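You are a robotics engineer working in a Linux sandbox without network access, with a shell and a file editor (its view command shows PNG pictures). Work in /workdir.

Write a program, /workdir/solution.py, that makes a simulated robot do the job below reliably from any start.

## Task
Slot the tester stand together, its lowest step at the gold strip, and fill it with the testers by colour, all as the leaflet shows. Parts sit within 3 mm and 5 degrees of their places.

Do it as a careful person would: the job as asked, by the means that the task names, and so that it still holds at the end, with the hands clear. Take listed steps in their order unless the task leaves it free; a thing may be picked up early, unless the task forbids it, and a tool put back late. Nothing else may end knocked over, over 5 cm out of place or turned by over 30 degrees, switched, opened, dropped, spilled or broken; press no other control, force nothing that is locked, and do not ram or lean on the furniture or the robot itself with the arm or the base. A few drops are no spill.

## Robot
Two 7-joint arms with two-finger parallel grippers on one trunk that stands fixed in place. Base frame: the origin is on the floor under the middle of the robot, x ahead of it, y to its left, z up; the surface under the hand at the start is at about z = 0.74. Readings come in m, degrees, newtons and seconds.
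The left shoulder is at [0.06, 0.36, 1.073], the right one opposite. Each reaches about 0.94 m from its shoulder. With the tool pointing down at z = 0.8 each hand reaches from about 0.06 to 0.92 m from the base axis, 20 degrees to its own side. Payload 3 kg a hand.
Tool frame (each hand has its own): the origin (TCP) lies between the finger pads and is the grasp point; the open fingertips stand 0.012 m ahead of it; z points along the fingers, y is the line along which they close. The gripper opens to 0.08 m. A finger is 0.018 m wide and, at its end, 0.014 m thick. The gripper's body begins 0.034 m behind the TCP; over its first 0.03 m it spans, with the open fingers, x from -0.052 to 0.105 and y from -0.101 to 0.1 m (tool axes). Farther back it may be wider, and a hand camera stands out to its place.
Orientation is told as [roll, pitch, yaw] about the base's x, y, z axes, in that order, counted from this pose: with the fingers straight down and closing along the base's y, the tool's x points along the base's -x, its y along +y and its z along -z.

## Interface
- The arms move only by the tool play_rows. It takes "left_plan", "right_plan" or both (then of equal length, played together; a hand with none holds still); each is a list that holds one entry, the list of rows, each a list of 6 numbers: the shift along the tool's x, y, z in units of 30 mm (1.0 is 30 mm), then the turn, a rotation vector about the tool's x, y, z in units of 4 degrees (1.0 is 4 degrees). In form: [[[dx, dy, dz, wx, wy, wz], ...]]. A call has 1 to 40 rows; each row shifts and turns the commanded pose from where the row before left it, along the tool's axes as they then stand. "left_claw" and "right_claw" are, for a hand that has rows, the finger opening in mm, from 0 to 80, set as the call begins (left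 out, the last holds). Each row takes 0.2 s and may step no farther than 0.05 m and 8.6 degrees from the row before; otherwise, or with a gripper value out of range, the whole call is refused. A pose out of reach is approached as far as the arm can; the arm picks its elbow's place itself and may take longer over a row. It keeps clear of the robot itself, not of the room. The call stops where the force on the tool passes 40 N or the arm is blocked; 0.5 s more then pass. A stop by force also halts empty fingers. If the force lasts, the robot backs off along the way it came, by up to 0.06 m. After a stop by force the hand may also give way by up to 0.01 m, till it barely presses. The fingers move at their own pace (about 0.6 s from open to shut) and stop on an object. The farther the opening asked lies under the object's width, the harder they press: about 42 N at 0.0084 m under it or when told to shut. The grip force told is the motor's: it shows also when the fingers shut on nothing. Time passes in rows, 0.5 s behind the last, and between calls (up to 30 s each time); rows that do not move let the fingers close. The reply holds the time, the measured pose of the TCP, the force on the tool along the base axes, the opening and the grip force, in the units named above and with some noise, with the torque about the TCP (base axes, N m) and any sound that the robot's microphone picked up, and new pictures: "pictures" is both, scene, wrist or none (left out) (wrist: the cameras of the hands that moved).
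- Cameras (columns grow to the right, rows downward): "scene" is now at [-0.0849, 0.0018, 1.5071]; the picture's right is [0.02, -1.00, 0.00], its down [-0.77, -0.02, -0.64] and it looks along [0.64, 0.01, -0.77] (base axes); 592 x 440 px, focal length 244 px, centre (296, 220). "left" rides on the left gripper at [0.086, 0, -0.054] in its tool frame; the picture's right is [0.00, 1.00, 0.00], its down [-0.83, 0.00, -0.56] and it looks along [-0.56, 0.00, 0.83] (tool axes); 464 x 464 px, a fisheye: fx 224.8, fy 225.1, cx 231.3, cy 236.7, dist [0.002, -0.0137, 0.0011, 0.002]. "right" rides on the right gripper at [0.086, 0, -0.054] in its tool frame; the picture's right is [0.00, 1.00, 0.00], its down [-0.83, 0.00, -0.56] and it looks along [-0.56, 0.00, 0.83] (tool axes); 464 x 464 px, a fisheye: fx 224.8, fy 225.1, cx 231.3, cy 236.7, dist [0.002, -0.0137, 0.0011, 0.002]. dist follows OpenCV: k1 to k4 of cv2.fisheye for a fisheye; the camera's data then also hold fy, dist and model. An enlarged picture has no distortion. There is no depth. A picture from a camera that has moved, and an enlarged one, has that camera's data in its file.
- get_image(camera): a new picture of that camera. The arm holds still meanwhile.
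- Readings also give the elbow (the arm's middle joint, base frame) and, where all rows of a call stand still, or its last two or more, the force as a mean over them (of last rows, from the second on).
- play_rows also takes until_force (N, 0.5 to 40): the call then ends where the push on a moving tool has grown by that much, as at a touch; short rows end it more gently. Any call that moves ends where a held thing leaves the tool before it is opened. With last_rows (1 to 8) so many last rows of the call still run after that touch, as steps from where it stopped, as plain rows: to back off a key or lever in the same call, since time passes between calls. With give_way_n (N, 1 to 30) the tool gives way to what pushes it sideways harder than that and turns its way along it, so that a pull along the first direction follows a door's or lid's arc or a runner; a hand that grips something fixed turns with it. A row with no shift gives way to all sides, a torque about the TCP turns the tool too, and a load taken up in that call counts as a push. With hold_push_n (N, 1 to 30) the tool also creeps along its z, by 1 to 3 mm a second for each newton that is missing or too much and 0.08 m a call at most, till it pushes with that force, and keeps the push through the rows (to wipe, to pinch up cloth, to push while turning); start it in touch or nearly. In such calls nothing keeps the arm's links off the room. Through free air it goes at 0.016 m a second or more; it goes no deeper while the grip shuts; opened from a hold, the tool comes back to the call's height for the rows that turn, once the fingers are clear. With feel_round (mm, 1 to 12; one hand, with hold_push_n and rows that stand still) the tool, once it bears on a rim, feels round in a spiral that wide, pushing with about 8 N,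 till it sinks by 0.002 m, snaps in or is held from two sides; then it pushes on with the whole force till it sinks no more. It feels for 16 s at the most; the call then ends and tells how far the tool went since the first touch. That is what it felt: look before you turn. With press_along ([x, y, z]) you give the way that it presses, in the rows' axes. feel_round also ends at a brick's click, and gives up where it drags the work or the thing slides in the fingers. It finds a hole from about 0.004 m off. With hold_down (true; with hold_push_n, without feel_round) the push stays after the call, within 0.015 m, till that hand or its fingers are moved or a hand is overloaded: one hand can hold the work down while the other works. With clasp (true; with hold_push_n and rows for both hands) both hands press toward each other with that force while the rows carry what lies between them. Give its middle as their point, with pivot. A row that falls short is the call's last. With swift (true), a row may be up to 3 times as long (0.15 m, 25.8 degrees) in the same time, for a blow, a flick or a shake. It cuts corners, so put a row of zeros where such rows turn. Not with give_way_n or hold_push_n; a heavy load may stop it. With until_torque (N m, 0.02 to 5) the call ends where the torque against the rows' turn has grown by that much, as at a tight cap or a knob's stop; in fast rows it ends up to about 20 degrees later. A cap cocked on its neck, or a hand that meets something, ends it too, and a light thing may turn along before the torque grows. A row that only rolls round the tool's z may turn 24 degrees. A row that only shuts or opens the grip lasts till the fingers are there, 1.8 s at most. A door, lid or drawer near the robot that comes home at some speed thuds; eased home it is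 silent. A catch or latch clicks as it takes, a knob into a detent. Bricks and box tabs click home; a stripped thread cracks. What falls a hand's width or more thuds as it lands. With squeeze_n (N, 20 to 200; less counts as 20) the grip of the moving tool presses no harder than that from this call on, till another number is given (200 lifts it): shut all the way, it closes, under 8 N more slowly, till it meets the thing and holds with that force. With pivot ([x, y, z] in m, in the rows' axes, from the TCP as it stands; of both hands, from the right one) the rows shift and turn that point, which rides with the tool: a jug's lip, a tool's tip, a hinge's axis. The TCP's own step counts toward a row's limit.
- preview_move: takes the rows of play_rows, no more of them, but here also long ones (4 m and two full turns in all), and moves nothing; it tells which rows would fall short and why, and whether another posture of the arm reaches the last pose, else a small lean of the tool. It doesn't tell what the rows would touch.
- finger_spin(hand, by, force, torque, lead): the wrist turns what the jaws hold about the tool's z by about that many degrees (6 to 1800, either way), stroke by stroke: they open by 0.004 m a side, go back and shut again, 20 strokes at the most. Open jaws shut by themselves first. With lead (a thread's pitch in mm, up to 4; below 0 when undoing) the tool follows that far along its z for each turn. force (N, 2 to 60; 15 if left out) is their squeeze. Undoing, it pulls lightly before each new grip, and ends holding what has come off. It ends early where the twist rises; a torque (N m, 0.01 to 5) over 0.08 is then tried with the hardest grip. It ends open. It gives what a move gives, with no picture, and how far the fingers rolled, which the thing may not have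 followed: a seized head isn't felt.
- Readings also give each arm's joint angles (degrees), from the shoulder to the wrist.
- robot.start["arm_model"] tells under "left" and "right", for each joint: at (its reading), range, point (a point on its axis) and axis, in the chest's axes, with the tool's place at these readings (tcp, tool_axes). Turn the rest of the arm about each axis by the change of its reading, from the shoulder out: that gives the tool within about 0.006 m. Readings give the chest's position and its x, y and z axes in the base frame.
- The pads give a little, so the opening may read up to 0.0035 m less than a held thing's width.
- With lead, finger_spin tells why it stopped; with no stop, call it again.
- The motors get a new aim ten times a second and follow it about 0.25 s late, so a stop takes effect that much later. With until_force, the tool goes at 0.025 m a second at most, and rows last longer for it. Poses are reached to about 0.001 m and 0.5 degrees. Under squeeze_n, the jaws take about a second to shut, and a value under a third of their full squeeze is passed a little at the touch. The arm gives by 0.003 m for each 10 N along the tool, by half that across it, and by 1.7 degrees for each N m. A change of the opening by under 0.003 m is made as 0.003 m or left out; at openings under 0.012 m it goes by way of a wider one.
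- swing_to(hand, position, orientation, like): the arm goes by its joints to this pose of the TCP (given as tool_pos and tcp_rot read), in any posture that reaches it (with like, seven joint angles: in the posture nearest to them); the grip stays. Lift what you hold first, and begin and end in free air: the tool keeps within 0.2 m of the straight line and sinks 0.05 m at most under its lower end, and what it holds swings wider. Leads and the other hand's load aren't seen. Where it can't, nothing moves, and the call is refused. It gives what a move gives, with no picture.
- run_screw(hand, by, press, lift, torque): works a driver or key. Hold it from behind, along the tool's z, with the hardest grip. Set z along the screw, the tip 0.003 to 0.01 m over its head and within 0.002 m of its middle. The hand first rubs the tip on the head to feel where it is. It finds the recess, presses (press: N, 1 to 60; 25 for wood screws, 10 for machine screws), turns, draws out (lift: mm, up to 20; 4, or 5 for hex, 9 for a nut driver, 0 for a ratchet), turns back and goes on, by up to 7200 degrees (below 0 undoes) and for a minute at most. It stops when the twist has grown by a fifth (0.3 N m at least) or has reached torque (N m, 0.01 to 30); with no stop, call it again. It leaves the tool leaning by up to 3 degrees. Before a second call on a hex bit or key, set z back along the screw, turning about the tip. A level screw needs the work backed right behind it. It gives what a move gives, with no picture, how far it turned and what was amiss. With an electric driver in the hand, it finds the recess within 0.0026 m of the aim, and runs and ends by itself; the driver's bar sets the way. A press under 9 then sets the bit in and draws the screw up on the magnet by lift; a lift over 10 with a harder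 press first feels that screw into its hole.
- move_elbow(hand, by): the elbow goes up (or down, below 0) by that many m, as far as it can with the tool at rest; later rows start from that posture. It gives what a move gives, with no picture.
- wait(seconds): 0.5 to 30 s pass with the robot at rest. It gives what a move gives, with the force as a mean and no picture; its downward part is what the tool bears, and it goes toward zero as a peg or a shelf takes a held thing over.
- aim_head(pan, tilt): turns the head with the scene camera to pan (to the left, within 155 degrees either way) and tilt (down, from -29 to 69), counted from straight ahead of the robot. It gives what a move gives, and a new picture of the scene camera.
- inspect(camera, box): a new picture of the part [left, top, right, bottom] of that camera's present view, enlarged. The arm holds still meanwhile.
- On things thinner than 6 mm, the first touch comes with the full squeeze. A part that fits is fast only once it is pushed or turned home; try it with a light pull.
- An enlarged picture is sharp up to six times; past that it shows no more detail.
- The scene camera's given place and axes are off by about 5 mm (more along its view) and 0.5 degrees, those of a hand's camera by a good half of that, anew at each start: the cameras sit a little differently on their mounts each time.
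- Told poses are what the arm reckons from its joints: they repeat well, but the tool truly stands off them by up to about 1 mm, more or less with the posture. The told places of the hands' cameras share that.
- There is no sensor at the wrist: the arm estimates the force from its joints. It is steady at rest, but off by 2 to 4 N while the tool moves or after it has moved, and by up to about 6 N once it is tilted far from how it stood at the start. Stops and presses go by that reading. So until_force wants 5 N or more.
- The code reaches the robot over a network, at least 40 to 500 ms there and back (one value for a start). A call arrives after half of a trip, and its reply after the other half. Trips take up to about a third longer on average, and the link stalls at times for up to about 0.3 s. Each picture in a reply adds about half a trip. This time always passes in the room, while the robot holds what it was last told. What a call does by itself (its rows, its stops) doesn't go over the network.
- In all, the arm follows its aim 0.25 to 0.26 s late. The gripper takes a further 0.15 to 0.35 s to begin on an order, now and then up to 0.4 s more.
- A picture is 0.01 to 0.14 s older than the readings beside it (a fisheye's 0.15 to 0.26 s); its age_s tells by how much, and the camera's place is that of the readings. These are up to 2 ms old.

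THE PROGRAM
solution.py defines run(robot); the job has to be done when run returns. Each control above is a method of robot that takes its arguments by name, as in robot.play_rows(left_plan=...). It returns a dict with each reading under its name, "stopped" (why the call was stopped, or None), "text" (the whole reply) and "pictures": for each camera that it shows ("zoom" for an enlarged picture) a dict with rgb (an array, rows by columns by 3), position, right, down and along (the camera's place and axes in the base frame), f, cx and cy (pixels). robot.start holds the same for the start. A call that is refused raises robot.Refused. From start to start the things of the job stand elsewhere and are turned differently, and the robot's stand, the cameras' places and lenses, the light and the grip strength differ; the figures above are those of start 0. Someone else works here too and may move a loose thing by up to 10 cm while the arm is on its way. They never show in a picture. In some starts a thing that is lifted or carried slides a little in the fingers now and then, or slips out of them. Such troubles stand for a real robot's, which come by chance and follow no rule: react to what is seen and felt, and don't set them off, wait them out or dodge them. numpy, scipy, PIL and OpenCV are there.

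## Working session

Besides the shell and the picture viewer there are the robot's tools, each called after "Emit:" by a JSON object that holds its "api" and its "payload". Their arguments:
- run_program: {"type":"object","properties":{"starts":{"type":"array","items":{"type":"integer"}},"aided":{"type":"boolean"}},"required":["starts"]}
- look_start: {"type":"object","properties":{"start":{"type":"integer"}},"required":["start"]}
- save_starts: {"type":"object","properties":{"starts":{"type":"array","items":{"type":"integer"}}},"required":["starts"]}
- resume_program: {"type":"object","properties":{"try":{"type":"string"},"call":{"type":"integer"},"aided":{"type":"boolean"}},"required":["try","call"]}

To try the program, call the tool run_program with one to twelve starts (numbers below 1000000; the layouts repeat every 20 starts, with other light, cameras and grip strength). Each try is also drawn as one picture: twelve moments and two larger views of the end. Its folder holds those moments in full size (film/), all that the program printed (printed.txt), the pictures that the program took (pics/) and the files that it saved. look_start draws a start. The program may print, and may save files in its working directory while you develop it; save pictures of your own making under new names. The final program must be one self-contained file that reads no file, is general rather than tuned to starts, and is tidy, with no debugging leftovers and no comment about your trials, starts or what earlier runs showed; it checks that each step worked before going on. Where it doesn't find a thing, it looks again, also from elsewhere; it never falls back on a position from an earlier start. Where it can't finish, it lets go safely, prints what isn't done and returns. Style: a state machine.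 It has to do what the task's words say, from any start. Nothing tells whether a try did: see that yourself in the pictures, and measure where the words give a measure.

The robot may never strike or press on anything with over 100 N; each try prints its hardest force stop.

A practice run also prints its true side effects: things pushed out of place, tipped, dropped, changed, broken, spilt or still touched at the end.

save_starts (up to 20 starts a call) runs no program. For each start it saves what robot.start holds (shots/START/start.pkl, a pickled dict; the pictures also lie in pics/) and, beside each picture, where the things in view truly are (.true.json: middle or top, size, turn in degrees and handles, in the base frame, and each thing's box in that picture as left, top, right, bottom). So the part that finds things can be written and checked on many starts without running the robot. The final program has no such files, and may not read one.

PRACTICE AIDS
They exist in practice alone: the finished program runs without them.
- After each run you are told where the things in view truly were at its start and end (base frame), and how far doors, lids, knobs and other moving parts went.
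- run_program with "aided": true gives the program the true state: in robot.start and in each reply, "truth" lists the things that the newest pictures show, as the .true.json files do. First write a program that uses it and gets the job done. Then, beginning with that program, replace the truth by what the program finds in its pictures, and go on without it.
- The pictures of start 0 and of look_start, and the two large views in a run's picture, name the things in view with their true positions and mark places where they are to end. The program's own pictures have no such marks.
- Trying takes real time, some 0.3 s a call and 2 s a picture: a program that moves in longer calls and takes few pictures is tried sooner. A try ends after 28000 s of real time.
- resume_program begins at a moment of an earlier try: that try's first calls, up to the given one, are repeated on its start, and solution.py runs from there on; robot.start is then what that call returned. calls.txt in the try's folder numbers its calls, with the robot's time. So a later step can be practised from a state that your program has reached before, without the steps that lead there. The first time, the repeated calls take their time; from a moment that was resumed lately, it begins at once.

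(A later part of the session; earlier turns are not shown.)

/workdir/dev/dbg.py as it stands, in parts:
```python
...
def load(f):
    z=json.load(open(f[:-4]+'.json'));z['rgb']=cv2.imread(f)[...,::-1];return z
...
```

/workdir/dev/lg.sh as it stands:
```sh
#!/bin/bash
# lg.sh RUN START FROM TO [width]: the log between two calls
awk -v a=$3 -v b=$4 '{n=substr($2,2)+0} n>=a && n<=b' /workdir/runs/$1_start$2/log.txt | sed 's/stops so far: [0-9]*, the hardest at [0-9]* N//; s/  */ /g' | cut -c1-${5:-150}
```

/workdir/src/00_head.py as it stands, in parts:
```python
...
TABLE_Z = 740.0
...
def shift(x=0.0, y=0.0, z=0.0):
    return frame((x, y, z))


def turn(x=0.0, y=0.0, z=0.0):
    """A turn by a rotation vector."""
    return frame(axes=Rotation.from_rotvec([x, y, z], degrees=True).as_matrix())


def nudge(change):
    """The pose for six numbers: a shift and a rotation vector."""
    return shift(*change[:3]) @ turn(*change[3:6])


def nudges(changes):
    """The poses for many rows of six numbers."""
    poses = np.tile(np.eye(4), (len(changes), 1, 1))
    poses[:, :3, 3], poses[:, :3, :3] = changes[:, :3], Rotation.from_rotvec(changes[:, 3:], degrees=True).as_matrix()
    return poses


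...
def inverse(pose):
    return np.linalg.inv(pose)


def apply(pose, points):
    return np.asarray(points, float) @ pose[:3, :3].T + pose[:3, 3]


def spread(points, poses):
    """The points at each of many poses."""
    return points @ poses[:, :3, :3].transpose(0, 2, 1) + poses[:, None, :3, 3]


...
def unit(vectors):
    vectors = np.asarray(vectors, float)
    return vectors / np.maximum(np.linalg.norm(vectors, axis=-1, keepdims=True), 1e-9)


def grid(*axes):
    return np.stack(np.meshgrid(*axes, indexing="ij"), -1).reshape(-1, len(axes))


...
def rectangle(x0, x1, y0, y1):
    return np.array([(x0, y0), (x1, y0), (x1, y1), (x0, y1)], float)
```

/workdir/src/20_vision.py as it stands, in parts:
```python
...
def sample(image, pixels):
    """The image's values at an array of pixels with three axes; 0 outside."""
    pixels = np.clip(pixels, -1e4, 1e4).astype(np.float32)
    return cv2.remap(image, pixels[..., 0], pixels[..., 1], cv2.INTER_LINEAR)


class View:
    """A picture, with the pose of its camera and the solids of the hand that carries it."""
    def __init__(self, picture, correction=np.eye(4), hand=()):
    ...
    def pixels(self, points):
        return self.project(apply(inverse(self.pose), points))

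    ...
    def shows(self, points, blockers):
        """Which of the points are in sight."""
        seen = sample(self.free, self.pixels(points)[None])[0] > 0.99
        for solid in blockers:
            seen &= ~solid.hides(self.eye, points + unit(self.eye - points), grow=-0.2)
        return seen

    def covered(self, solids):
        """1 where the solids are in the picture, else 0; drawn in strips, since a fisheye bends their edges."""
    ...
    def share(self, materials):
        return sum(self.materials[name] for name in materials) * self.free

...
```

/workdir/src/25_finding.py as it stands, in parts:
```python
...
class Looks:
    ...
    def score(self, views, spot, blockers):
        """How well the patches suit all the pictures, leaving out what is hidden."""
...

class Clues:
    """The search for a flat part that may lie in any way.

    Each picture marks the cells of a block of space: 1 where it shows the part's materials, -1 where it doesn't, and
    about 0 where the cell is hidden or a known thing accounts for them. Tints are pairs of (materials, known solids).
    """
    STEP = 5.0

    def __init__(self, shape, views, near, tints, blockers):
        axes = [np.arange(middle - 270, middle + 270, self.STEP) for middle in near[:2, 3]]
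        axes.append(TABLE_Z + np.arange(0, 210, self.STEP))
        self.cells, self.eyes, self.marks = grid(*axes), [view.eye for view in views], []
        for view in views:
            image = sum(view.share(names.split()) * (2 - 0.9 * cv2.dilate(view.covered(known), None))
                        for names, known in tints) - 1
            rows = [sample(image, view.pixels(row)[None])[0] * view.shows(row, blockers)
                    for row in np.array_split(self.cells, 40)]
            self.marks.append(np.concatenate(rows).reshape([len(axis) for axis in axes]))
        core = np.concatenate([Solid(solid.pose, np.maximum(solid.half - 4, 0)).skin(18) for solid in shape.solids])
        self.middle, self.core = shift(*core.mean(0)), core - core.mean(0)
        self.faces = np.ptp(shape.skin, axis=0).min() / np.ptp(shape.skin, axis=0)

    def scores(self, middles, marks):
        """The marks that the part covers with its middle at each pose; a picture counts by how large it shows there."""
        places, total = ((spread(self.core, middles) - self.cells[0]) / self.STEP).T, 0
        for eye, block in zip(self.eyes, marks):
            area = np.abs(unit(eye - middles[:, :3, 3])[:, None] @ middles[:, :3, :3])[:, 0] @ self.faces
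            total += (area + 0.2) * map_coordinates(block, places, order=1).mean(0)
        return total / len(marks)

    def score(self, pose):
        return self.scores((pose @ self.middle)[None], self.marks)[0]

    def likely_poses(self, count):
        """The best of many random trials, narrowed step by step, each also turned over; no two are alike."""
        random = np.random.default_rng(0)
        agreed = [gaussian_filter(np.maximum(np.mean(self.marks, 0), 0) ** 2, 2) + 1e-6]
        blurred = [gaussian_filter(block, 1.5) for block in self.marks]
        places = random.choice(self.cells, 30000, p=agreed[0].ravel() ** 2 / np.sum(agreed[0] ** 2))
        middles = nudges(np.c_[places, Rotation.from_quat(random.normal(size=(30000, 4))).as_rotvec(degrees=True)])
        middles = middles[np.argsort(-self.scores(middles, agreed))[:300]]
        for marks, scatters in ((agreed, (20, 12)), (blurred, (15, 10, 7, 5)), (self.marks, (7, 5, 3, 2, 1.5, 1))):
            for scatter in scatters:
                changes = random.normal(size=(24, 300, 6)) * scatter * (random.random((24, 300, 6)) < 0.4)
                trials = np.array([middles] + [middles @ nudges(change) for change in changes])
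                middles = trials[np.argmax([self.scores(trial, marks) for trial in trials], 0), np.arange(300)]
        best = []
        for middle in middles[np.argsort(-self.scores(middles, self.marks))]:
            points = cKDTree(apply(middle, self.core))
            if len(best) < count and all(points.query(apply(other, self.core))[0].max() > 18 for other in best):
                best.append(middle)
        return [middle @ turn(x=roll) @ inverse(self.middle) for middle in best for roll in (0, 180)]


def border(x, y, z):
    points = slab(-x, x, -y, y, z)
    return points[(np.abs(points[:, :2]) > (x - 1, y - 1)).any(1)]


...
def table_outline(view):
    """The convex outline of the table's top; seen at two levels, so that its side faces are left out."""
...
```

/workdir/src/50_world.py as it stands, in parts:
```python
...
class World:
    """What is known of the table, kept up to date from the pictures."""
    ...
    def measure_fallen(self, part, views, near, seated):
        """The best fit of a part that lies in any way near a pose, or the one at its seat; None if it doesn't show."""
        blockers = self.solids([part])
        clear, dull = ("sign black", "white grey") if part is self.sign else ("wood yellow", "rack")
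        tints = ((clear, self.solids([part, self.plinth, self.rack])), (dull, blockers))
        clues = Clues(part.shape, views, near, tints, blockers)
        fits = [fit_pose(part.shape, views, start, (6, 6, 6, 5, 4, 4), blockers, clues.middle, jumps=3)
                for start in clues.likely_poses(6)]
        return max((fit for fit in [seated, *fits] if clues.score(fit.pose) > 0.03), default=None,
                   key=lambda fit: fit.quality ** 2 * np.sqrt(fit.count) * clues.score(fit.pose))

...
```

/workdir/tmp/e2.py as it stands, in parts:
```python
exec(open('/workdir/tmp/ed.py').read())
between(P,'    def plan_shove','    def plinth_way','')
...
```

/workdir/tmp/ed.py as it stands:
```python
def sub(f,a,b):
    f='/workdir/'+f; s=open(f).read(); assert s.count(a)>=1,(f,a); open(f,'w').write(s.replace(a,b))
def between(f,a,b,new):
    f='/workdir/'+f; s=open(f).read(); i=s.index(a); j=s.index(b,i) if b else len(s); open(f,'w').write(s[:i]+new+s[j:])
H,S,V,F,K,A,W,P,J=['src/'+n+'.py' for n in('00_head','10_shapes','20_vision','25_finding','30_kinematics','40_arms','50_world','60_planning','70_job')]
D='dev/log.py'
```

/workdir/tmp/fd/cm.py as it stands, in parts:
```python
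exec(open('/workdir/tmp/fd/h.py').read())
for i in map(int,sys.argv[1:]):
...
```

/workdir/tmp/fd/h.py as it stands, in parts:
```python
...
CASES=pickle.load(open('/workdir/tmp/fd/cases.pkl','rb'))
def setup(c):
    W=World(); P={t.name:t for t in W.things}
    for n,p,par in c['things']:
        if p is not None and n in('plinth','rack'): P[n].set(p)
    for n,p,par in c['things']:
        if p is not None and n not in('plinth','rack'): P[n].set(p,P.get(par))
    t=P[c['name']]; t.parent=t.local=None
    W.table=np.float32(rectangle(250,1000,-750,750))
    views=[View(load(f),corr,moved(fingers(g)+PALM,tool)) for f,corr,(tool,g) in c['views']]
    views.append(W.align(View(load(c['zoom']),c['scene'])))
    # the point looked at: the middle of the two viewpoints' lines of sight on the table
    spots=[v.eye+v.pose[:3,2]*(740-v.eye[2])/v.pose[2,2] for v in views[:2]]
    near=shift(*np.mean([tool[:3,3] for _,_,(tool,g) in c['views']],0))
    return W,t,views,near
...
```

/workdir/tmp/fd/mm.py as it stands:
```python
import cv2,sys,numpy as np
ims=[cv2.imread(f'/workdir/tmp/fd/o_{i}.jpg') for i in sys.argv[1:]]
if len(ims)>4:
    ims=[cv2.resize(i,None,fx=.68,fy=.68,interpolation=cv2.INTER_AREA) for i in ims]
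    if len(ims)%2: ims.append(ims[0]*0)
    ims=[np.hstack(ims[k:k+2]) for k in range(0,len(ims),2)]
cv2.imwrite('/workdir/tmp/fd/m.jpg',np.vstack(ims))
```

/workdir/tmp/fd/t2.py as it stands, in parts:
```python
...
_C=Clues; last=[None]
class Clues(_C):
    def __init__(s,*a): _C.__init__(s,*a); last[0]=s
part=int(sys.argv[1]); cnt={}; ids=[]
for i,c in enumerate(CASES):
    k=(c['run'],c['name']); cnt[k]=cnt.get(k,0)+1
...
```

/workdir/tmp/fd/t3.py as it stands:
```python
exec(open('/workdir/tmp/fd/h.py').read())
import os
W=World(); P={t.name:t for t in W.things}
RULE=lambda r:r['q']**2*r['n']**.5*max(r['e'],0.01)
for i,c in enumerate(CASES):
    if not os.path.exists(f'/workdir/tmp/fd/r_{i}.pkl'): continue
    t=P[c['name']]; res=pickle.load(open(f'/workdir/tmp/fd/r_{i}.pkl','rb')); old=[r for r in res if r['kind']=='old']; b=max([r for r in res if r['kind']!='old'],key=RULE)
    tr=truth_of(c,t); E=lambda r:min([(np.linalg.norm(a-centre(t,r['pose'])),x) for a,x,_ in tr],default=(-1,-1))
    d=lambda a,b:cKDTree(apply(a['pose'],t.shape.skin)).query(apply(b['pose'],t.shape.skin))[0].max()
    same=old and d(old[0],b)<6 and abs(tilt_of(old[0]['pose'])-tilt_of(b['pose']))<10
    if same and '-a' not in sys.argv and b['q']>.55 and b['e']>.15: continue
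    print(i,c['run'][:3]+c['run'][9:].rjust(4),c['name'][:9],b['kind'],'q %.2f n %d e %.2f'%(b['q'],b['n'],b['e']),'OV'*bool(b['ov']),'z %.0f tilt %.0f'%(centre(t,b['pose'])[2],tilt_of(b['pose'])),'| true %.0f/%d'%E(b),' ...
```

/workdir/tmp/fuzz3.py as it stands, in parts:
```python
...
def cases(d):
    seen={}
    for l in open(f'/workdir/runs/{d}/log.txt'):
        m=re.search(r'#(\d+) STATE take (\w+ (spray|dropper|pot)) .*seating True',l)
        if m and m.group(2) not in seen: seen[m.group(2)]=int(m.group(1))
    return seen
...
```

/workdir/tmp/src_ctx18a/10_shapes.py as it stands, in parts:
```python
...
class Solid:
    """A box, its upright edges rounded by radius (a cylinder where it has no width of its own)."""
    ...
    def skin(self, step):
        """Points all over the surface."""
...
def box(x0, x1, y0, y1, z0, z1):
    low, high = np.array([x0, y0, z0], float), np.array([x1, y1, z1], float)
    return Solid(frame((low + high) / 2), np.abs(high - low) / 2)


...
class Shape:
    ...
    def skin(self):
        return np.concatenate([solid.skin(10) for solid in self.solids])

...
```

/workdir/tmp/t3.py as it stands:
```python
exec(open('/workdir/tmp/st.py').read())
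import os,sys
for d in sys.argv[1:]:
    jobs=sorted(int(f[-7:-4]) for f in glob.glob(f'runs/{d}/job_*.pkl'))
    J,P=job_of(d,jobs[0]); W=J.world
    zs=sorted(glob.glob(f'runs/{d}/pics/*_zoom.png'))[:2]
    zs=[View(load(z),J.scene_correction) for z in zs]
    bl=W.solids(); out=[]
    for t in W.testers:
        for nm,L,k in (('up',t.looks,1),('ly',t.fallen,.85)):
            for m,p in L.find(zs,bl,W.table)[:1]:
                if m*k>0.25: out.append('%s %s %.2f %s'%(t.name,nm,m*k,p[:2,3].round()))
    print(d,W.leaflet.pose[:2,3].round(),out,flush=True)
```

View /workdir/tmp/fd/m.jpg

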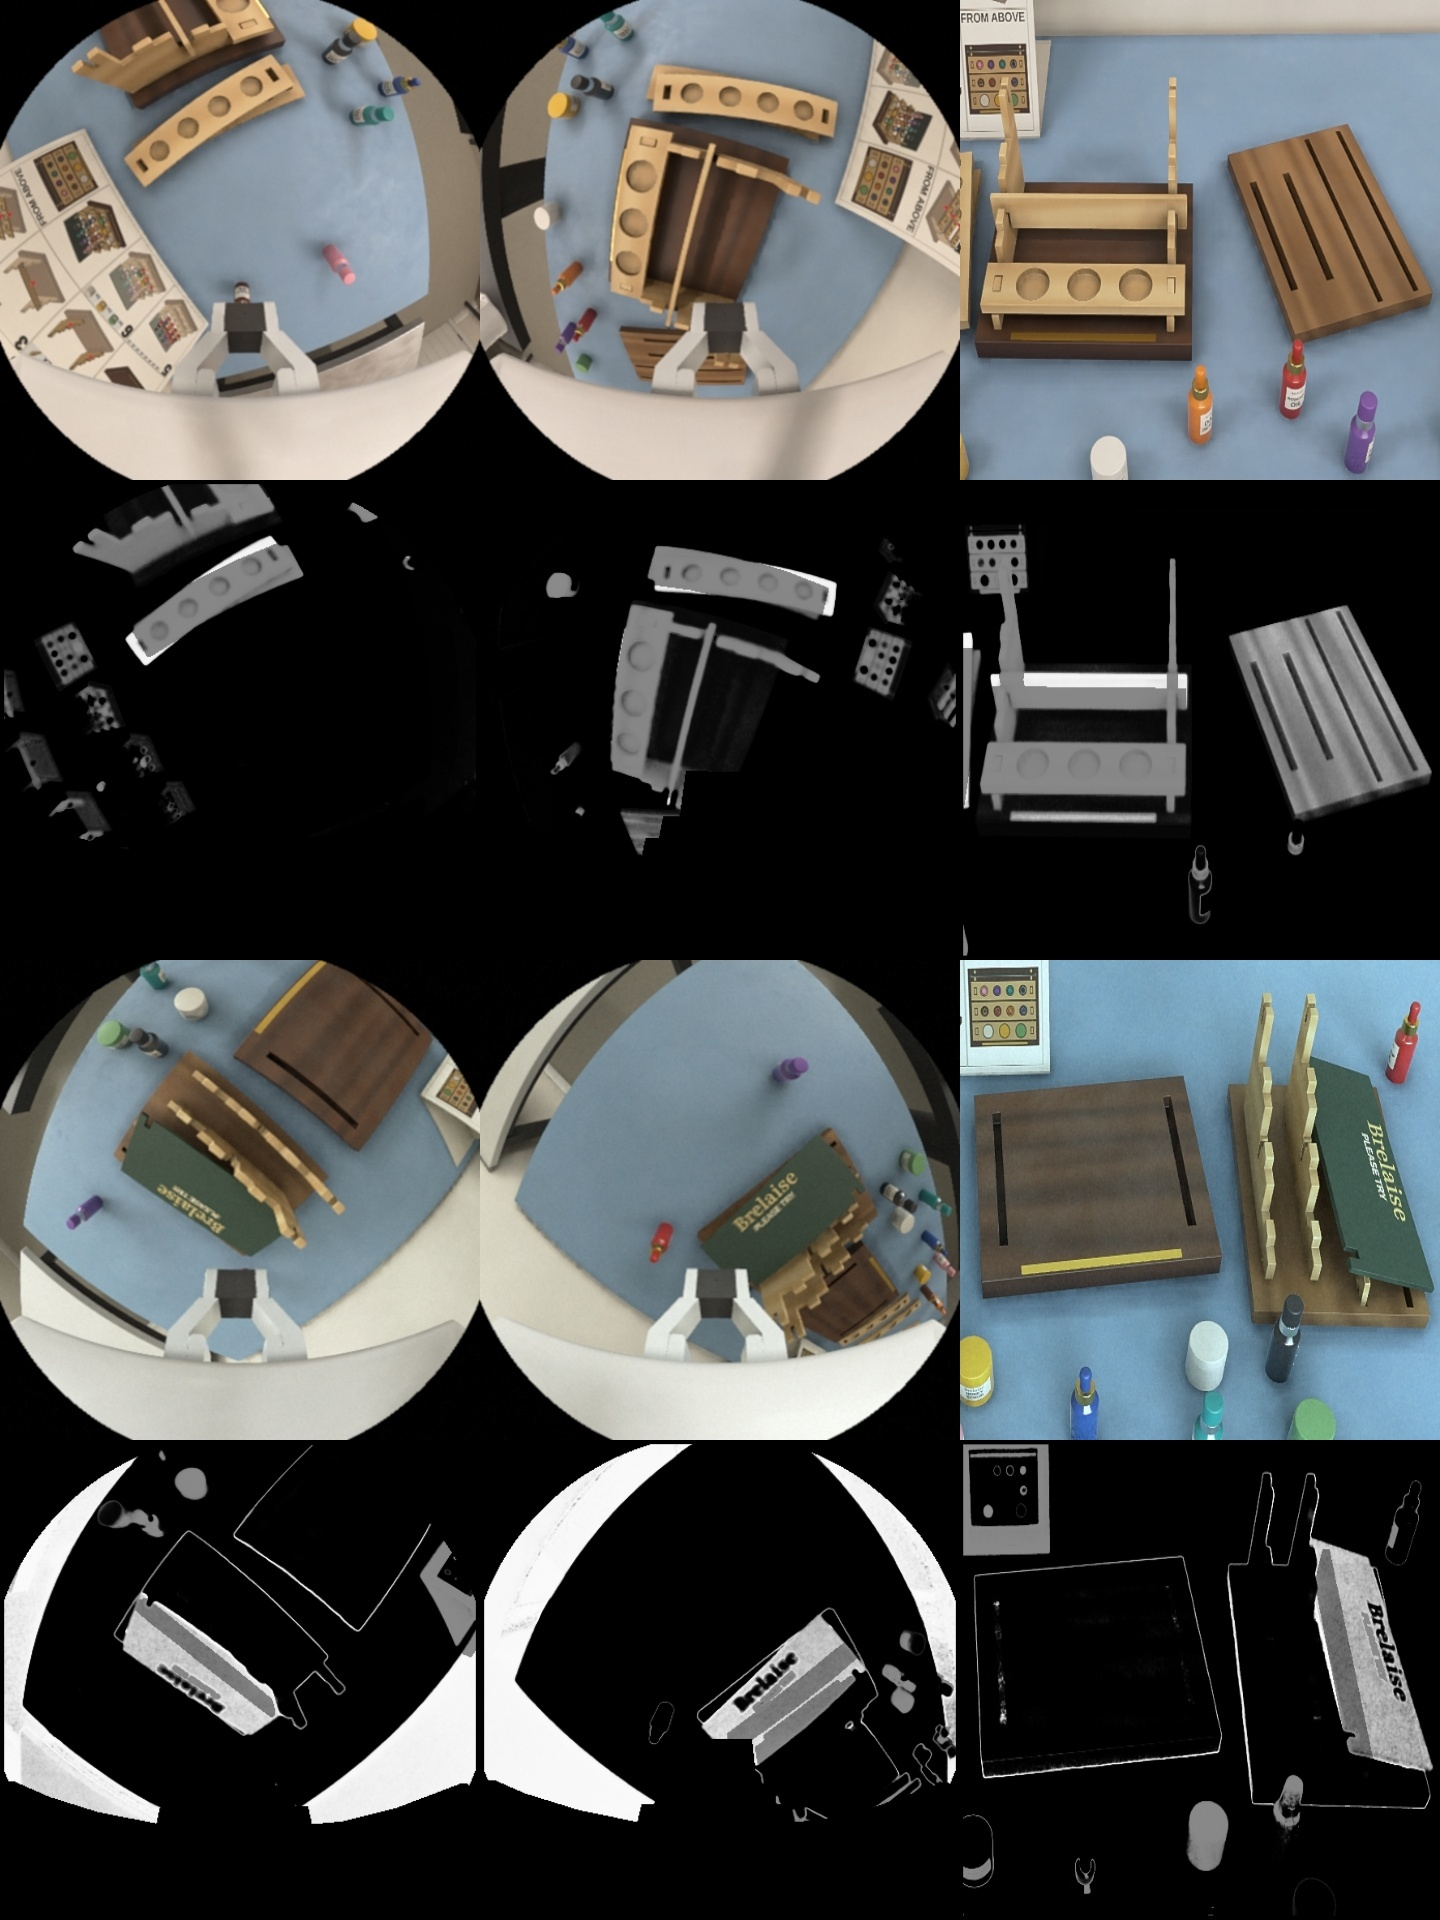

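```bash
cd /workdir && df -h /workdir | tail -1; python3 - <<'E'
exec(open('/workdir/tmp/ed.py').read())
sub(F,'''    about 0 where the cell is hidden or a known thing accounts for them. Tints are pairs of (materials, known solids).
''','''    about 0 where the cell is hidden, or a known thing or the room round the table accounts for them.
''')
sub(F,'''    def __init__(self, shape, views, near, tints, blockers):
''','''    def __init__(self, shape, views, near, tints, blockers, table):
        """Each tint is some of the part's materials, and the solids that may show them too."""
''')
sub(F,'''            image = sum(view.share(names.split()) * (2 - 0.9 * cv2.dilate(view.covered(known), None))
                        for names, known in tints) - 1
''','''            image, over_table = -1, view.covered([table])
            for materials, alike in tints:
                image += view.share(materials.split()) * (1.1 + 0.9 * cv2.erode(over_table * (1 - view.covered(alike)), None))
''')
sub(W,'''        clear, dull = ("sign black", "white grey") if part is self.sign else ("wood yellow", "rack")
''','''        clear, dull = ("sign", "black") if part is self.sign else ("wood yellow", "rack")
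''')
sub(W,'''        clues = Clues(part.shape, views, near, tints, blockers)
''','''        table = box(*np.c_[self.table.min(0), self.table.max(0)].ravel(), TABLE_Z, TABLE_Z)
        clues = Clues(part.shape, views, near, tints, blockers, table)
''')
E
cat > tmp/fd/cache.py <<'E'
exec(open('/workdir/tmp/fd/h.py').read())
import os
class Done(Exception): pass
def lp(self,n):
    d=dict(self.__dict__); d['marks']=[m.astype(np.float16) for m in d['marks']]; d['cells']=d['cells'][[0]]; pickle.dump(d,open(f'/workdir/tmp/fd/k_{i}.pkl','wb')); raise Done
Clues.likely_poses=lp
part=int(sys.argv[1]); cnt={}; ids=[]
for i,c in enumerate(CASES):
    k=(c['run'],c['name']); cnt[k]=cnt.get(k,0)+1
    if cnt[k]<=2: ids.append(i)
for i in ids[part::2]:
    if os.path.exists(f'/workdir/tmp/fd/k_{i}.pkl'): continue
    c=CASES[i]; W,t,views,near=setup(c)
    if c['old'] is not None and np.linalg.norm(c['old'][:2]-near[:2,3])>130: near=shift(*(c['old'][:3]+[60,-50,0]))
    try: W.measure_fallen(t,views,near,None)
    except Done: pass
E
python3 - <<'E'
s=open('/workdir/tmp/fd/h.py').read()
s=s.replace("W.table=np.float32(rectangle(250,1000,-750,750))","W.table=table_outline(View(load(sorted(glob.glob('/workdir/runs/'+c['run']+'/pics/*_scene.png'))[1])))")
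open('/workdir/tmp/fd/h.py','w').write(s)
E
export OMP_NUM_THREADS=1; (python3 tmp/fd/cache.py 0 > tmp/fd/l0.txt 2>&1 &) ; timeout 570 python3 tmp/fd/cache.py 1 2>&1 | tail -5; ls tmp/fd/k_*.pkl | wc -l
```

```text
/dev/vda        252G   13G   69G  16% /
105
```

```bash
cd /workdir && cat > tmp/fd/b.py <<'E'
exec(open('/workdir/tmp/fd/h.py').read())
import os
W=World(); P={t.name:t for t in W.things}
def search(self,seed,var,count=6):
    random = np.random.default_rng(seed); N=var.get('N',300)
    agreed = [gaussian_filter(np.maximum(np.mean(self.marks, 0), 0) ** 2, var.get('b0',2)) + 1e-6]
    blurred = [gaussian_filter(block, var.get('b',1.5)) for block in self.marks]
    p=agreed[0].ravel().astype(float)**var['pw']
    places = random.choice(self.cells, 30000, p=p/p.sum())
    middles = nudges(np.c_[places, Rotation.from_quat(random.normal(size=(30000, 4))).as_rotvec(degrees=True)])
    if var.get('anchor'): middles=middles@nudges(np.c_[-random.choice(self.core,30000),np.zeros((30000,3))])
    M={'a':agreed,'b':blurred,'m':self.marks}
    middles = middles[np.argsort(-self.scores(middles, M[var['first']]))[:N]]
    for marks, scatters in var['plan']:
        for scatter in scatters:
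            changes = random.normal(size=(24, N, 6)) * scatter * (random.random((24, N, 6)) < 0.4)*var.get('ax',1)
            trials = np.array([middles] + [middles @ nudges(change) for change in changes])
            middles = trials[np.argmax([self.scores(trial, M[marks]) for trial in trials], 0), np.arange(N)]
    best = []
    for middle in middles[np.argsort(-self.scores(middles, self.marks))]:
        points = cKDTree(apply(middle, self.core))
        if len(best) < count and all(points.query(apply(other, self.core))[0].max() > 18 for other in best): best.append(middle)
    return [m@inverse(self.middle) for m in best]
FINE=('m',(7,5,3,2,1.5,1))
VARS={'base':dict(pw=2,first='a',plan=[('a',(20,12)),('b',(15,10,7,5)),FINE]),
 'B':dict(pw=1,first='b',anchor=1,plan=[('b',(20,15,10,7,5)),FINE]),
 'C':dict(pw=2,first='b',anchor=1,ax=np.array([2,1,1,2,1,1]),plan=[('b',(15,12,9,7,5)),FINE]),
}
exec(open('/workdir/tmp/fd/vars.py').read()) if os.path.exists('/workdir/tmp/fd/vars.py') else 0
part=int(sys.argv[1]); ids=sorted(int(f.split('_')[-1][:-4]) for f in glob.glob('/workdir/tmp/fd/k_*.pkl'))
ids=[int(a) for a in sys.argv[2:]] or ids[part::2]
for i in ids:
    c=CASES[i]; t=P[c['name']]; C=Clues.__new__(Clues); C.__dict__=pickle.load(open(f'/workdir/tmp/fd/k_{i}.pkl','rb')); C.marks=[m.astype(np.float32) for m in C.marks]
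    C.cells=C.cells[0]+5*grid(*map(np.arange,C.marks[0].shape))
    R={k:search(C,0,v) for k,v in VARS.items()}
    top=max([r[0] for r in R.values()],key=C.score); ref=top
    if c['old'] is not None and C.score(nudge(c['old']))>0.6*C.score(top): ref=nudge(c['old'])
    tree=cKDTree(apply(ref,t.shape.skin)); D={k:[tree.query(apply(p,t.shape.skin))[0].max() for p in r] for k,r in R.items()}
    print(i,c['name'][:9],'ref %.2f%s'%(C.score(ref),'*'*(ref is top)),*['%s %.2f d%.0f@%d'%(k,C.score(R[k][0]),min(D[k]),np.argmin(D[k])) for k in R],'BAD' if max(min(d) for d in D.values())>12 else '',flush=True)
E
export OMP_NUM_THREADS=1; (python3 tmp/fd/b.py 0 > tmp/fd/l0.txt 2>&1 &) ; timeout 570 python3 tmp/fd/b.py 1 > tmp/fd/l1.txt 2>&1; sleep 15; cat tmp/fd/l?.txt | wc -l; cat tmp/fd/l?.txt | grep BAD | sort -n
```

```text
107
10 pot shelf ref 0.39 base 0.40 d16@1 B 0.40 d13@2 C 0.39 d14@1 BAD
11 middle sh ref 0.12 base 0.05 d65@2 B 0.06 d98@0 C 0.08 d24@0 BAD
12 pot shelf ref 0.38 base 0.39 d12@0 B 0.39 d6@0 C 0.39 d9@1 BAD
21 top shelf ref 0.26 base 0.26 d33@0 B 0.28 d15@4 C 0.27 d16@3 BAD
23 middle sh ref 0.64 base 0.67 d10@0 B 0.67 d7@0 C 0.67 d12@0 BAD
32 middle sh ref 0.52 base 0.55 d11@0 B 0.55 d13@0 C 0.55 d14@0 BAD
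72 left chee ref 0.15 base 0.16 d5@0 B 0.15 d11@0 C 0.14 d14@0 BAD
76 left chee ref 0.16 base 0.18 d6@0 B 0.15 d18@0 C 0.18 d9@0 BAD
84 left chee ref 0.15 base 0.16 d7@0 B 0.13 d29@0 C 0.12 d16@1 BAD
92 left chee ref 0.16 base 0.17 d7@0 B 0.16 d16@0 C 0.16 d11@0 BAD
117 header si ref 0.23 base 0.27 d12@1 B 0.27 d13@0 C 0.27 d13@0 BAD
118 header si ref 0.26 base 0.27 d13@1 B 0.27 d14@0 C 0.27 d12@0 BAD
119 middle sh ref 0.35 base 0.35 d14@0 B 0.35 d15@0 C 0.35 d13@0 BAD
120 top shelf ref 0.30 base 0.33 d13@3 B 0.33 d13@3 C 0.33 d12@4 BAD
122 header si ref 0.14 base 0.20 d43@0 B 0.20 d39@0 C 0.21 d38@0 BAD
123 header si ref 0.25 base 0.26 d6@0 B 0.25 d14@2 C 0.26 d7@0 BAD
125 header si ref 0.19 base 0.24 d11@4 B 0.24 d30@3 C 0.24 d30@2 BAD
126 header si ref 0.16 base 0.21 d14@0 B 0.21 d14@0 C 0.20 d10@0 BAD
127 header si ref 0.06* base 0.06 d9@3 B 0.06 d0@0 C 0.05 d62@0 BAD
```

```bash
cd /workdir && python3 - <<'E'
exec(open('/workdir/tmp/ed.py').read())
sub(W,'''("sign", "black") if part''','''("sign black", "white grey wood") if part''')
s=open('tmp/fd/b.py').read()
s=s.replace("middles = middles[np.argsort(-self.scores(middles, M[var['first']]))[:N]]","middles = np.concatenate([middles[np.argsort(-self.scores(middles, M[k]))[:N//len(var['first'])]] for k in var['first']])")
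s=s.replace("    R={k:search(C,0,v) for k,v in VARS.items()}","""    R={}
    for k,v in VARS.items():
        sh=v.get('shrink',4); core=np.concatenate([Solid(s.pose, np.where(s.half>6.5,s.half-sh,0)).skin(v.get('step',18)) for s in t.shape.solids]); C.middle, C.core = shift(*core.mean(0)), core - core.mean(0)
        R[k]=search(C,0,v)""")
open('tmp/fd/b.py','w').write(s)
E
cat > tmp/fd/vars.py <<'E'
VARS={'D':dict(pw=2,first='ab',anchor=1,ax=np.array([2,1,1,2,1,1]),plan=[('b',(15,10,7,5)),FINE]),
'E':dict(pw=2,first='ab',anchor=1,shrink=1.5,ax=np.array([2,1,1,2,1,1]),plan=[('b',(15,10,7,5)),FINE]),
'F':dict(pw=2,first='ab',anchor=1,shrink=1.5,b=1,ax=np.array([2,1,1,2,1,1]),plan=[('b',(15,12,10,7,5)),('m',(10,7,5,3,2,1.5,1))]),
}
E
python3 - <<'E'
import pickle,os
for i,c in enumerate(pickle.load(open('/workdir/tmp/fd/cases.pkl','rb'))):
    if 'sign' in c['name'] and os.path.exists(f'/workdir/tmp/fd/k_{i}.pkl'): os.remove(f'/workdir/tmp/fd/k_{i}.pkl')
E
export OMP_NUM_THREADS=1; python3 tmp/fd/cache.py 0 & python3 tmp/fd/cache.py 1; wait;  python3 tmp/fd/b.py 0 10 11 12 21 23 32 72 76 84 92 102 > tmp/fd/l0.txt & python3 tmp/fd/b.py 1 117 118 119 120 122 123 125 126 127 134 135 > tmp/fd/l1.txt; wait; cat tmp/fd/l?.txt
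```

```text
10 pot shelf ref 0.25 D 0.30 d10@1 E 0.34 d15@3 F 0.34 d16@5 BAD
11 middle sh ref 0.09* D 0.06 d8@0 E 0.09 d0@0 F 0.08 d4@0 
12 pot shelf ref 0.27 D 0.29 d11@2 E 0.35 d16@0 F 0.35 d13@0 BAD
21 top shelf ref 0.18 D 0.23 d14@0 E 0.25 d30@2 F 0.26 d26@5 BAD
23 middle sh ref 0.50 D 0.56 d7@0 E 0.61 d11@1 F 0.61 d11@1 
32 middle sh ref 0.37 D 0.45 d14@1 E 0.46 d22@0 F 0.47 d12@4 BAD
72 left chee ref 0.14 D 0.14 d8@0 E 0.15 d5@0 F 0.15 d5@0 
76 left chee ref 0.15 D 0.16 d9@0 E 0.15 d5@0 F 0.16 d7@0 
84 left chee ref 0.13 D 0.14 d9@0 E 0.15 d6@0 F 0.15 d6@0 
92 left chee ref 0.14 D 0.15 d6@0 E 0.15 d6@0 F 0.16 d6@0 
102 cross bra ref 0.27* D 0.22 d6@0 E 0.26 d3@0 F 0.27 d0@0 
117 header si ref 0.30 D 0.32 d3@0 E 0.37 d15@2 F 0.37 d10@1 BAD
118 header si ref 0.29 D 0.30 d10@0 E 0.32 d7@1 F 0.32 d10@1 
119 middle sh ref 0.26 D 0.30 d11@0 E 0.31 d11@2 F 0.31 d19@5 BAD
120 top shelf ref 0.23 D 0.32 d12@4 E 0.33 d38@0 F 0.33 d36@3 BAD
122 header si ref 0.33 D 0.33 d7@0 E 0.41 d15@5 F 0.41 d14@4 BAD
123 header si ref 0.29 D 0.30 d5@0 E 0.31 d5@0 F 0.31 d6@0 
125 header si ref 0.31 D 0.34 d5@0 E 0.35 d4@0 F 0.35 d8@0 
126 header si ref 0.30 D 0.34 d4@0 E 0.43 d10@0 F 0.42 d11@0 
127 header si ref 0.16 D 0.20 d6@0 E 0.21 d10@0 F 0.21 d10@0 
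134 cross bra ref 0.29* D 0.29 d7@0 E 0.29 d0@0 F 0.29 d7@0 
135 top shelf ref 0.42* D 0.36 d11@2 E 0.42 d7@0 F 0.42 d0@0 
```

```bash
cd /workdir && python3 - <<'E'
exec(open('/workdir/tmp/ed.py').read())
s=open(F).read()
a=s.index('class Clues:'); b=s.index('def border(x, y, z):')
s=s[:a]+'''class Clues:
    """The search for a flat part that may lie in any way.

    Each picture marks the cells of a block of space: 1 where it shows the part's materials, -1 where it doesn't, and
    about 0 where the cell is hidden, or a known thing or the room round the table accounts for them.
    """
    STEP = 5.0

    def __init__(self, shape, views, near, tints, blockers, table):
        """Each tint is some of the part's materials, with the solids that may show them too."""
        axes = [np.arange(middle - 270, middle + 270, self.STEP) for middle in near[:2, 3]]
        axes.append(TABLE_Z + np.arange(0, 210, self.STEP))
        self.cells, self.eyes, self.marks = grid(*axes), [view.eye for view in views], []
        for view in views:
            image, over_table = -1, view.covered([table])
            for materials, alike in tints:
                telling = cv2.erode(over_table * (1 - view.covered(alike)), None)
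                image += view.share(materials.split()) * (1.1 + 0.9 * telling)
            rows = [sample(image, view.pixels(row)[None])[0] * view.shows(row, blockers)
                    for row in np.array_split(self.cells, 40)]
            self.marks.append(np.concatenate(rows).reshape([len(axis) for axis in axes]))
        core = np.concatenate([Solid(solid.pose, (solid.half - 4) * (solid.half > 6)).skin(18) for solid in shape.solids])
        self.middle, self.core = shift(*core.mean(0)), core - core.mean(0)
        self.faces = np.ptp(shape.skin, axis=0).min() / np.ptp(shape.skin, axis=0)

    def scores(self, middles, marks):
        """The marks that the part covers with its middle at each pose; a picture counts by how large it shows there."""
        places, total = ((spread(self.core, middles) - self.cells[0]) / self.STEP).T, 0
        for eye, block in zip(self.eyes, marks):
            area = np.abs(unit(eye - middles[:, :3, 3])[:, None] @ middles[:, :3, :3])[:, 0] @ self.faces
            total += (area + 0.2) * map_coordinates(block, places, order=1).mean(0)
        return total / len(marks)

    def score(self, pose):
        return self.scores((pose @ self.middle)[None], self.marks)[0]

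    def ranked(self, middles, marks):
        return middles[np.argsort(-self.scores(middles, marks))]

    def likely_poses(self, count):
        """The best of many random trials, improved step by step, each also turned over; no two are alike."""
        random = np.random.default_rng(0)
        agreed = gaussian_filter(np.maximum(np.mean(self.marks, 0, float), 0) ** 2, 2) + 1e-6
        blurred = [gaussian_filter(block, 1.5) for block in self.marks]
        cells = random.choice(self.cells, 30000, p=agreed.ravel() ** 2 / np.sum(agreed ** 2))
        turns = Rotation.from_quat(random.normal(size=(len(cells), 4)))
        middles = nudges(np.c_[cells - turns.apply(random.choice(self.core, len(cells))), turns.as_rotvec(degrees=True)])
        middles = np.concatenate([self.ranked(middles, marks)[:150] for marks in ([agreed], blurred)])
        for marks, scatters in ((blurred, (15, 10, 7, 5)), (self.marks, (7, 5, 3, 2, 1.5, 1))):
            for scatter in scatters:
                changes = random.normal(size=(24, len(middles), 6)) * scatter * (2, 1, 1, 2, 1, 1)
                changes *= random.random(changes.shape) < 0.4
                trials = np.array([middles] + [middles @ nudges(change) for change in changes])
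                middles = trials[np.argmax([self.scores(trial, marks) for trial in trials], 0), range(len(middles))]
        best = []
        for middle in self.ranked(middles, self.marks):
            points = cKDTree(apply(middle, self.core))
            if len(best) < count and all(points.query(apply(other, self.core))[0].max() > 18 for other in best):
                best.append(middle)
        return [middle @ turn(x=roll) @ inverse(self.middle) for middle in best for roll in (0, 180)]


'''+s[b:]
open(F,'w').write(s)
sub(W,'(6, 6, 6, 5, 4, 4), blockers, clues.middle','(8, 6, 6, 6, 4, 4), blockers, clues.middle')
s=open('tmp/fd/t2.py').read()
s=s.replace("    def __init__(s,*a): _C.__init__(s,*a); last[0]=s","""    def __init__(s,*a):
        s.__dict__=pickle.load(open(f'/workdir/tmp/fd/k_{i}.pkl','rb')); s.marks=[m.astype(np.float32) for m in s.marks]; s.cells=s.cells[0]+5*grid(*map(np.arange,s.marks[0].shape)); last[0]=s
        core = np.concatenate([Solid(solid.pose, (solid.half - 4) * (solid.half > 6)).skin(18) for solid in a[0].solids]); s.middle, s.core = shift(*core.mean(0)), core - core.mean(0)""")
open('tmp/fd/t2.py','w').write(s)
E
awk 'length>120{print FILENAME": "FNR}' src/*.py; rm -f tmp/fd/r_*.pkl; export OMP_NUM_THREADS=1; python3 tmp/fd/t2.py 0 & timeout 560 python3 tmp/fd/t2.py 1; wait; python3 tmp/fd/t3.py
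```

```text
src/25_finding.py: 89
src/25_finding.py: 114
11 037 201 middle sh free q 0.87 n 917 e 0.12  z 760 tilt 1 | true 20/0 | same
16 038 204 middle sh free q 0.88 n 834 e 0.31  z 823 tilt 42 | true 1/43 | none
17 038 204 middle sh free q 0.89 n 832 e 0.31  z 823 tilt 42 | true 1/43 | none
24 038 214 top shelf free q 0.93 n 834 e 0.40  z 830 tilt 43 | true 177/0 | none
25 038 214 top shelf free q 0.93 n 834 e 0.40  z 830 tilt 43 | true 177/0 | none
31 038 218 middle sh free q 0.84 n 528 e 0.46  z 762 tilt 171 | true 79/0 | old err 79 tilt 9 q 0.56 e 0.46
32 038 218 middle sh free q 0.92 n 506 e 0.53  z 763 tilt 173 | true 79/0 | old err 79 tilt 8 q 0.59 e 0.53
45 043  12 right che free q 0.69 n 979 e 0.47  z 812 tilt 46 | true 2/46 | none
46 043  12 right che free q 0.67 n 1009 e 0.46  z 812 tilt 46 | true 2/46 | none
56 043   3 left chee free q 0.76 n 871 e 0.83  z 772 tilt 85 | true 1/85 | none
57 043   3 left chee free q 0.82 n 782 e 0.79  z 772 tilt 85 | true 1/85 | none
59 043   4 left chee free q 0.66 n 791 e 0.29  z 826 tilt 21 | true 1/21 | none
60 043   4 left chee free q 0.69 n 775 e 0.27  z 826 tilt 21 | true 1/21 | none
72 044  12 left chee free q 0.72 n 874 e 0.14  z 835 tilt 0 | true 1/0 | same
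80 044   3 left chee free q 0.66 n 898 e 0.14  z 829 tilt 5 | true 1/4 | same
84 045  12 left chee free q 0.71 n 873 e 0.14  z 835 tilt 0 | true 1/0 | same
88 045  14 right che free q 0.75 n 783 e 0.64  z 763 tilt 97 | true 2/97 | none
92 045  17 left chee free q 0.75 n 851 e 0.15  z 835 tilt 0 | true 1/0 | same
102 046 335 cross bra free q 0.80 n 386 e 0.15 OV z 761 tilt 16 | true -1/-1 | none
103 046 335 cross bra free q 0.59 n 444 e 0.13 OV z 760 tilt 2 | true -1/-1 | old err -1 tilt 82 q 0.42 e 0.00
106 047 320 right che free q 0.75 n 941 e 0.57  z 770 tilt 90 | true 1/90 | none
107 047 320 right che free q 0.76 n 895 e 0.53  z 771 tilt 90 | true 2/90 | none
118 050 340 header si free q 0.87 n 472 e 0.33  z 810 tilt 4 | true -1/-1 | old err -1 tilt 4 q 0.71 e 0.32
127 053   8 header si free q 0.74 n 604 e 0.23  z 783 tilt 111 | true 1/110 | old err 2 tilt 69 q 0.68 e 0.23
134 058 396 cross bra free q 0.65 n 611 e 0.26  z 779 tilt 0 | true -1/-1 | none
135 058 393 top shelf free q 0.88 n 976 e 0.44  z 830 tilt 28 | true -1/-1 | none
```

```bash
cd /workdir && python3 tmp/fd/mm.py 102 103 118 32; python3 tmp/fd/t2.py 0 102; cat runs/046_start335/printed.txt; dev/lg.sh 046 335 88 140 150 | grep -E "STATE|DROPPED|STOP|SLID"
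```

```text
102 seat q 0.14 n 565 e -0.34 [503.6 -70.5 794.9] tilt 1
102 seat q 0.17 n 603 e -0.36 [497.2 -67.8 822. ] tilt 2
102 free q 0.40 n 411 e 0.15 [ 475.2 -386.3  761. ] tilt 163
102 free q 0.80 n 386 e 0.15 [ 475.1 -386.   761. ] tilt 16
102 free q 0.50 n 698 e 0.11 [ 453.8 -391.1  777.9] tilt 72
102 free q 0.43 n 718 e 0.05 [ 454.1 -396.6  771.8] tilt 104
102 free q 0.47 n 550 e 0.17 [ 453.8 -366.2  795.2] tilt 24
102 free q 0.39 n 573 e 0.17 [ 452.9 -365.6  796. ] tilt 156
102 free q 0.41 n 550 e 0.18 [ 444.3 -363.4  794.7] tilt 24
102 free q 0.38 n 577 e 0.18 [ 444.4 -363.3  795. ] tilt 156
102 free q 0.32 n 730 e 0.07 [ 466.7 -400.3  772. ] tilt 104
102 free q 0.34 n 706 e 0.07 [ 466.7 -400.3  771.9] tilt 76
102 free q 0.41 n 477 e 0.12 [ 477.5 -381.1  759.7] tilt 179
102 free q 0.76 n 434 e 0.12 [ 477.6 -381.3  759.6] tilt 1
Not done: cross brace, pot shelf, middle shelf, top shelf, header sign, pink spray, purple spray, teal spray, black spray, brown dropper, red dropper, orange dropper, blue dropper, white pot, yellow pot, green pot
162.7 #89 play_ l 3 [ 427.4 -361.9 801.3] [ 0.2 -11.9 -17.1] F [-0.8 0. -2.2] gap 0.0 STOP the held thing left the tool 
162.7 #89 STATE recover
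164.4 #90 STATE failed cross brace
164.4 #90 STATE choose
164.4 #90 STATE search
180.8 #100 DROPPED cross brace False 
207.4 #109 DROPPED cross brace True [ 448.6 -418.5 765.6 16. 110.1 124.8]
207.4 #109 STATE choose
207.4 #109 STATE hand_over
238.4 #121 STATE choose
238.4 #121 STATE take cross brace right turn 0 grip [3] seating False
245.4 #124 STATE failed cross brace
245.4 #124 STATE choose
245.4 #124 STATE take cross brace right turn 180 grip [4] seating False
259.5 #131 STATE failed cross brace
259.5 #131 STATE choose
259.5 #131 STATE take cross brace right turn 180 grip [4] seating False
268.4 #137 STATE failed cross brace
268.4 #137 STATE choose
268.4 #137 STATE take cross brace right turn 180 grip [4] seating False
```

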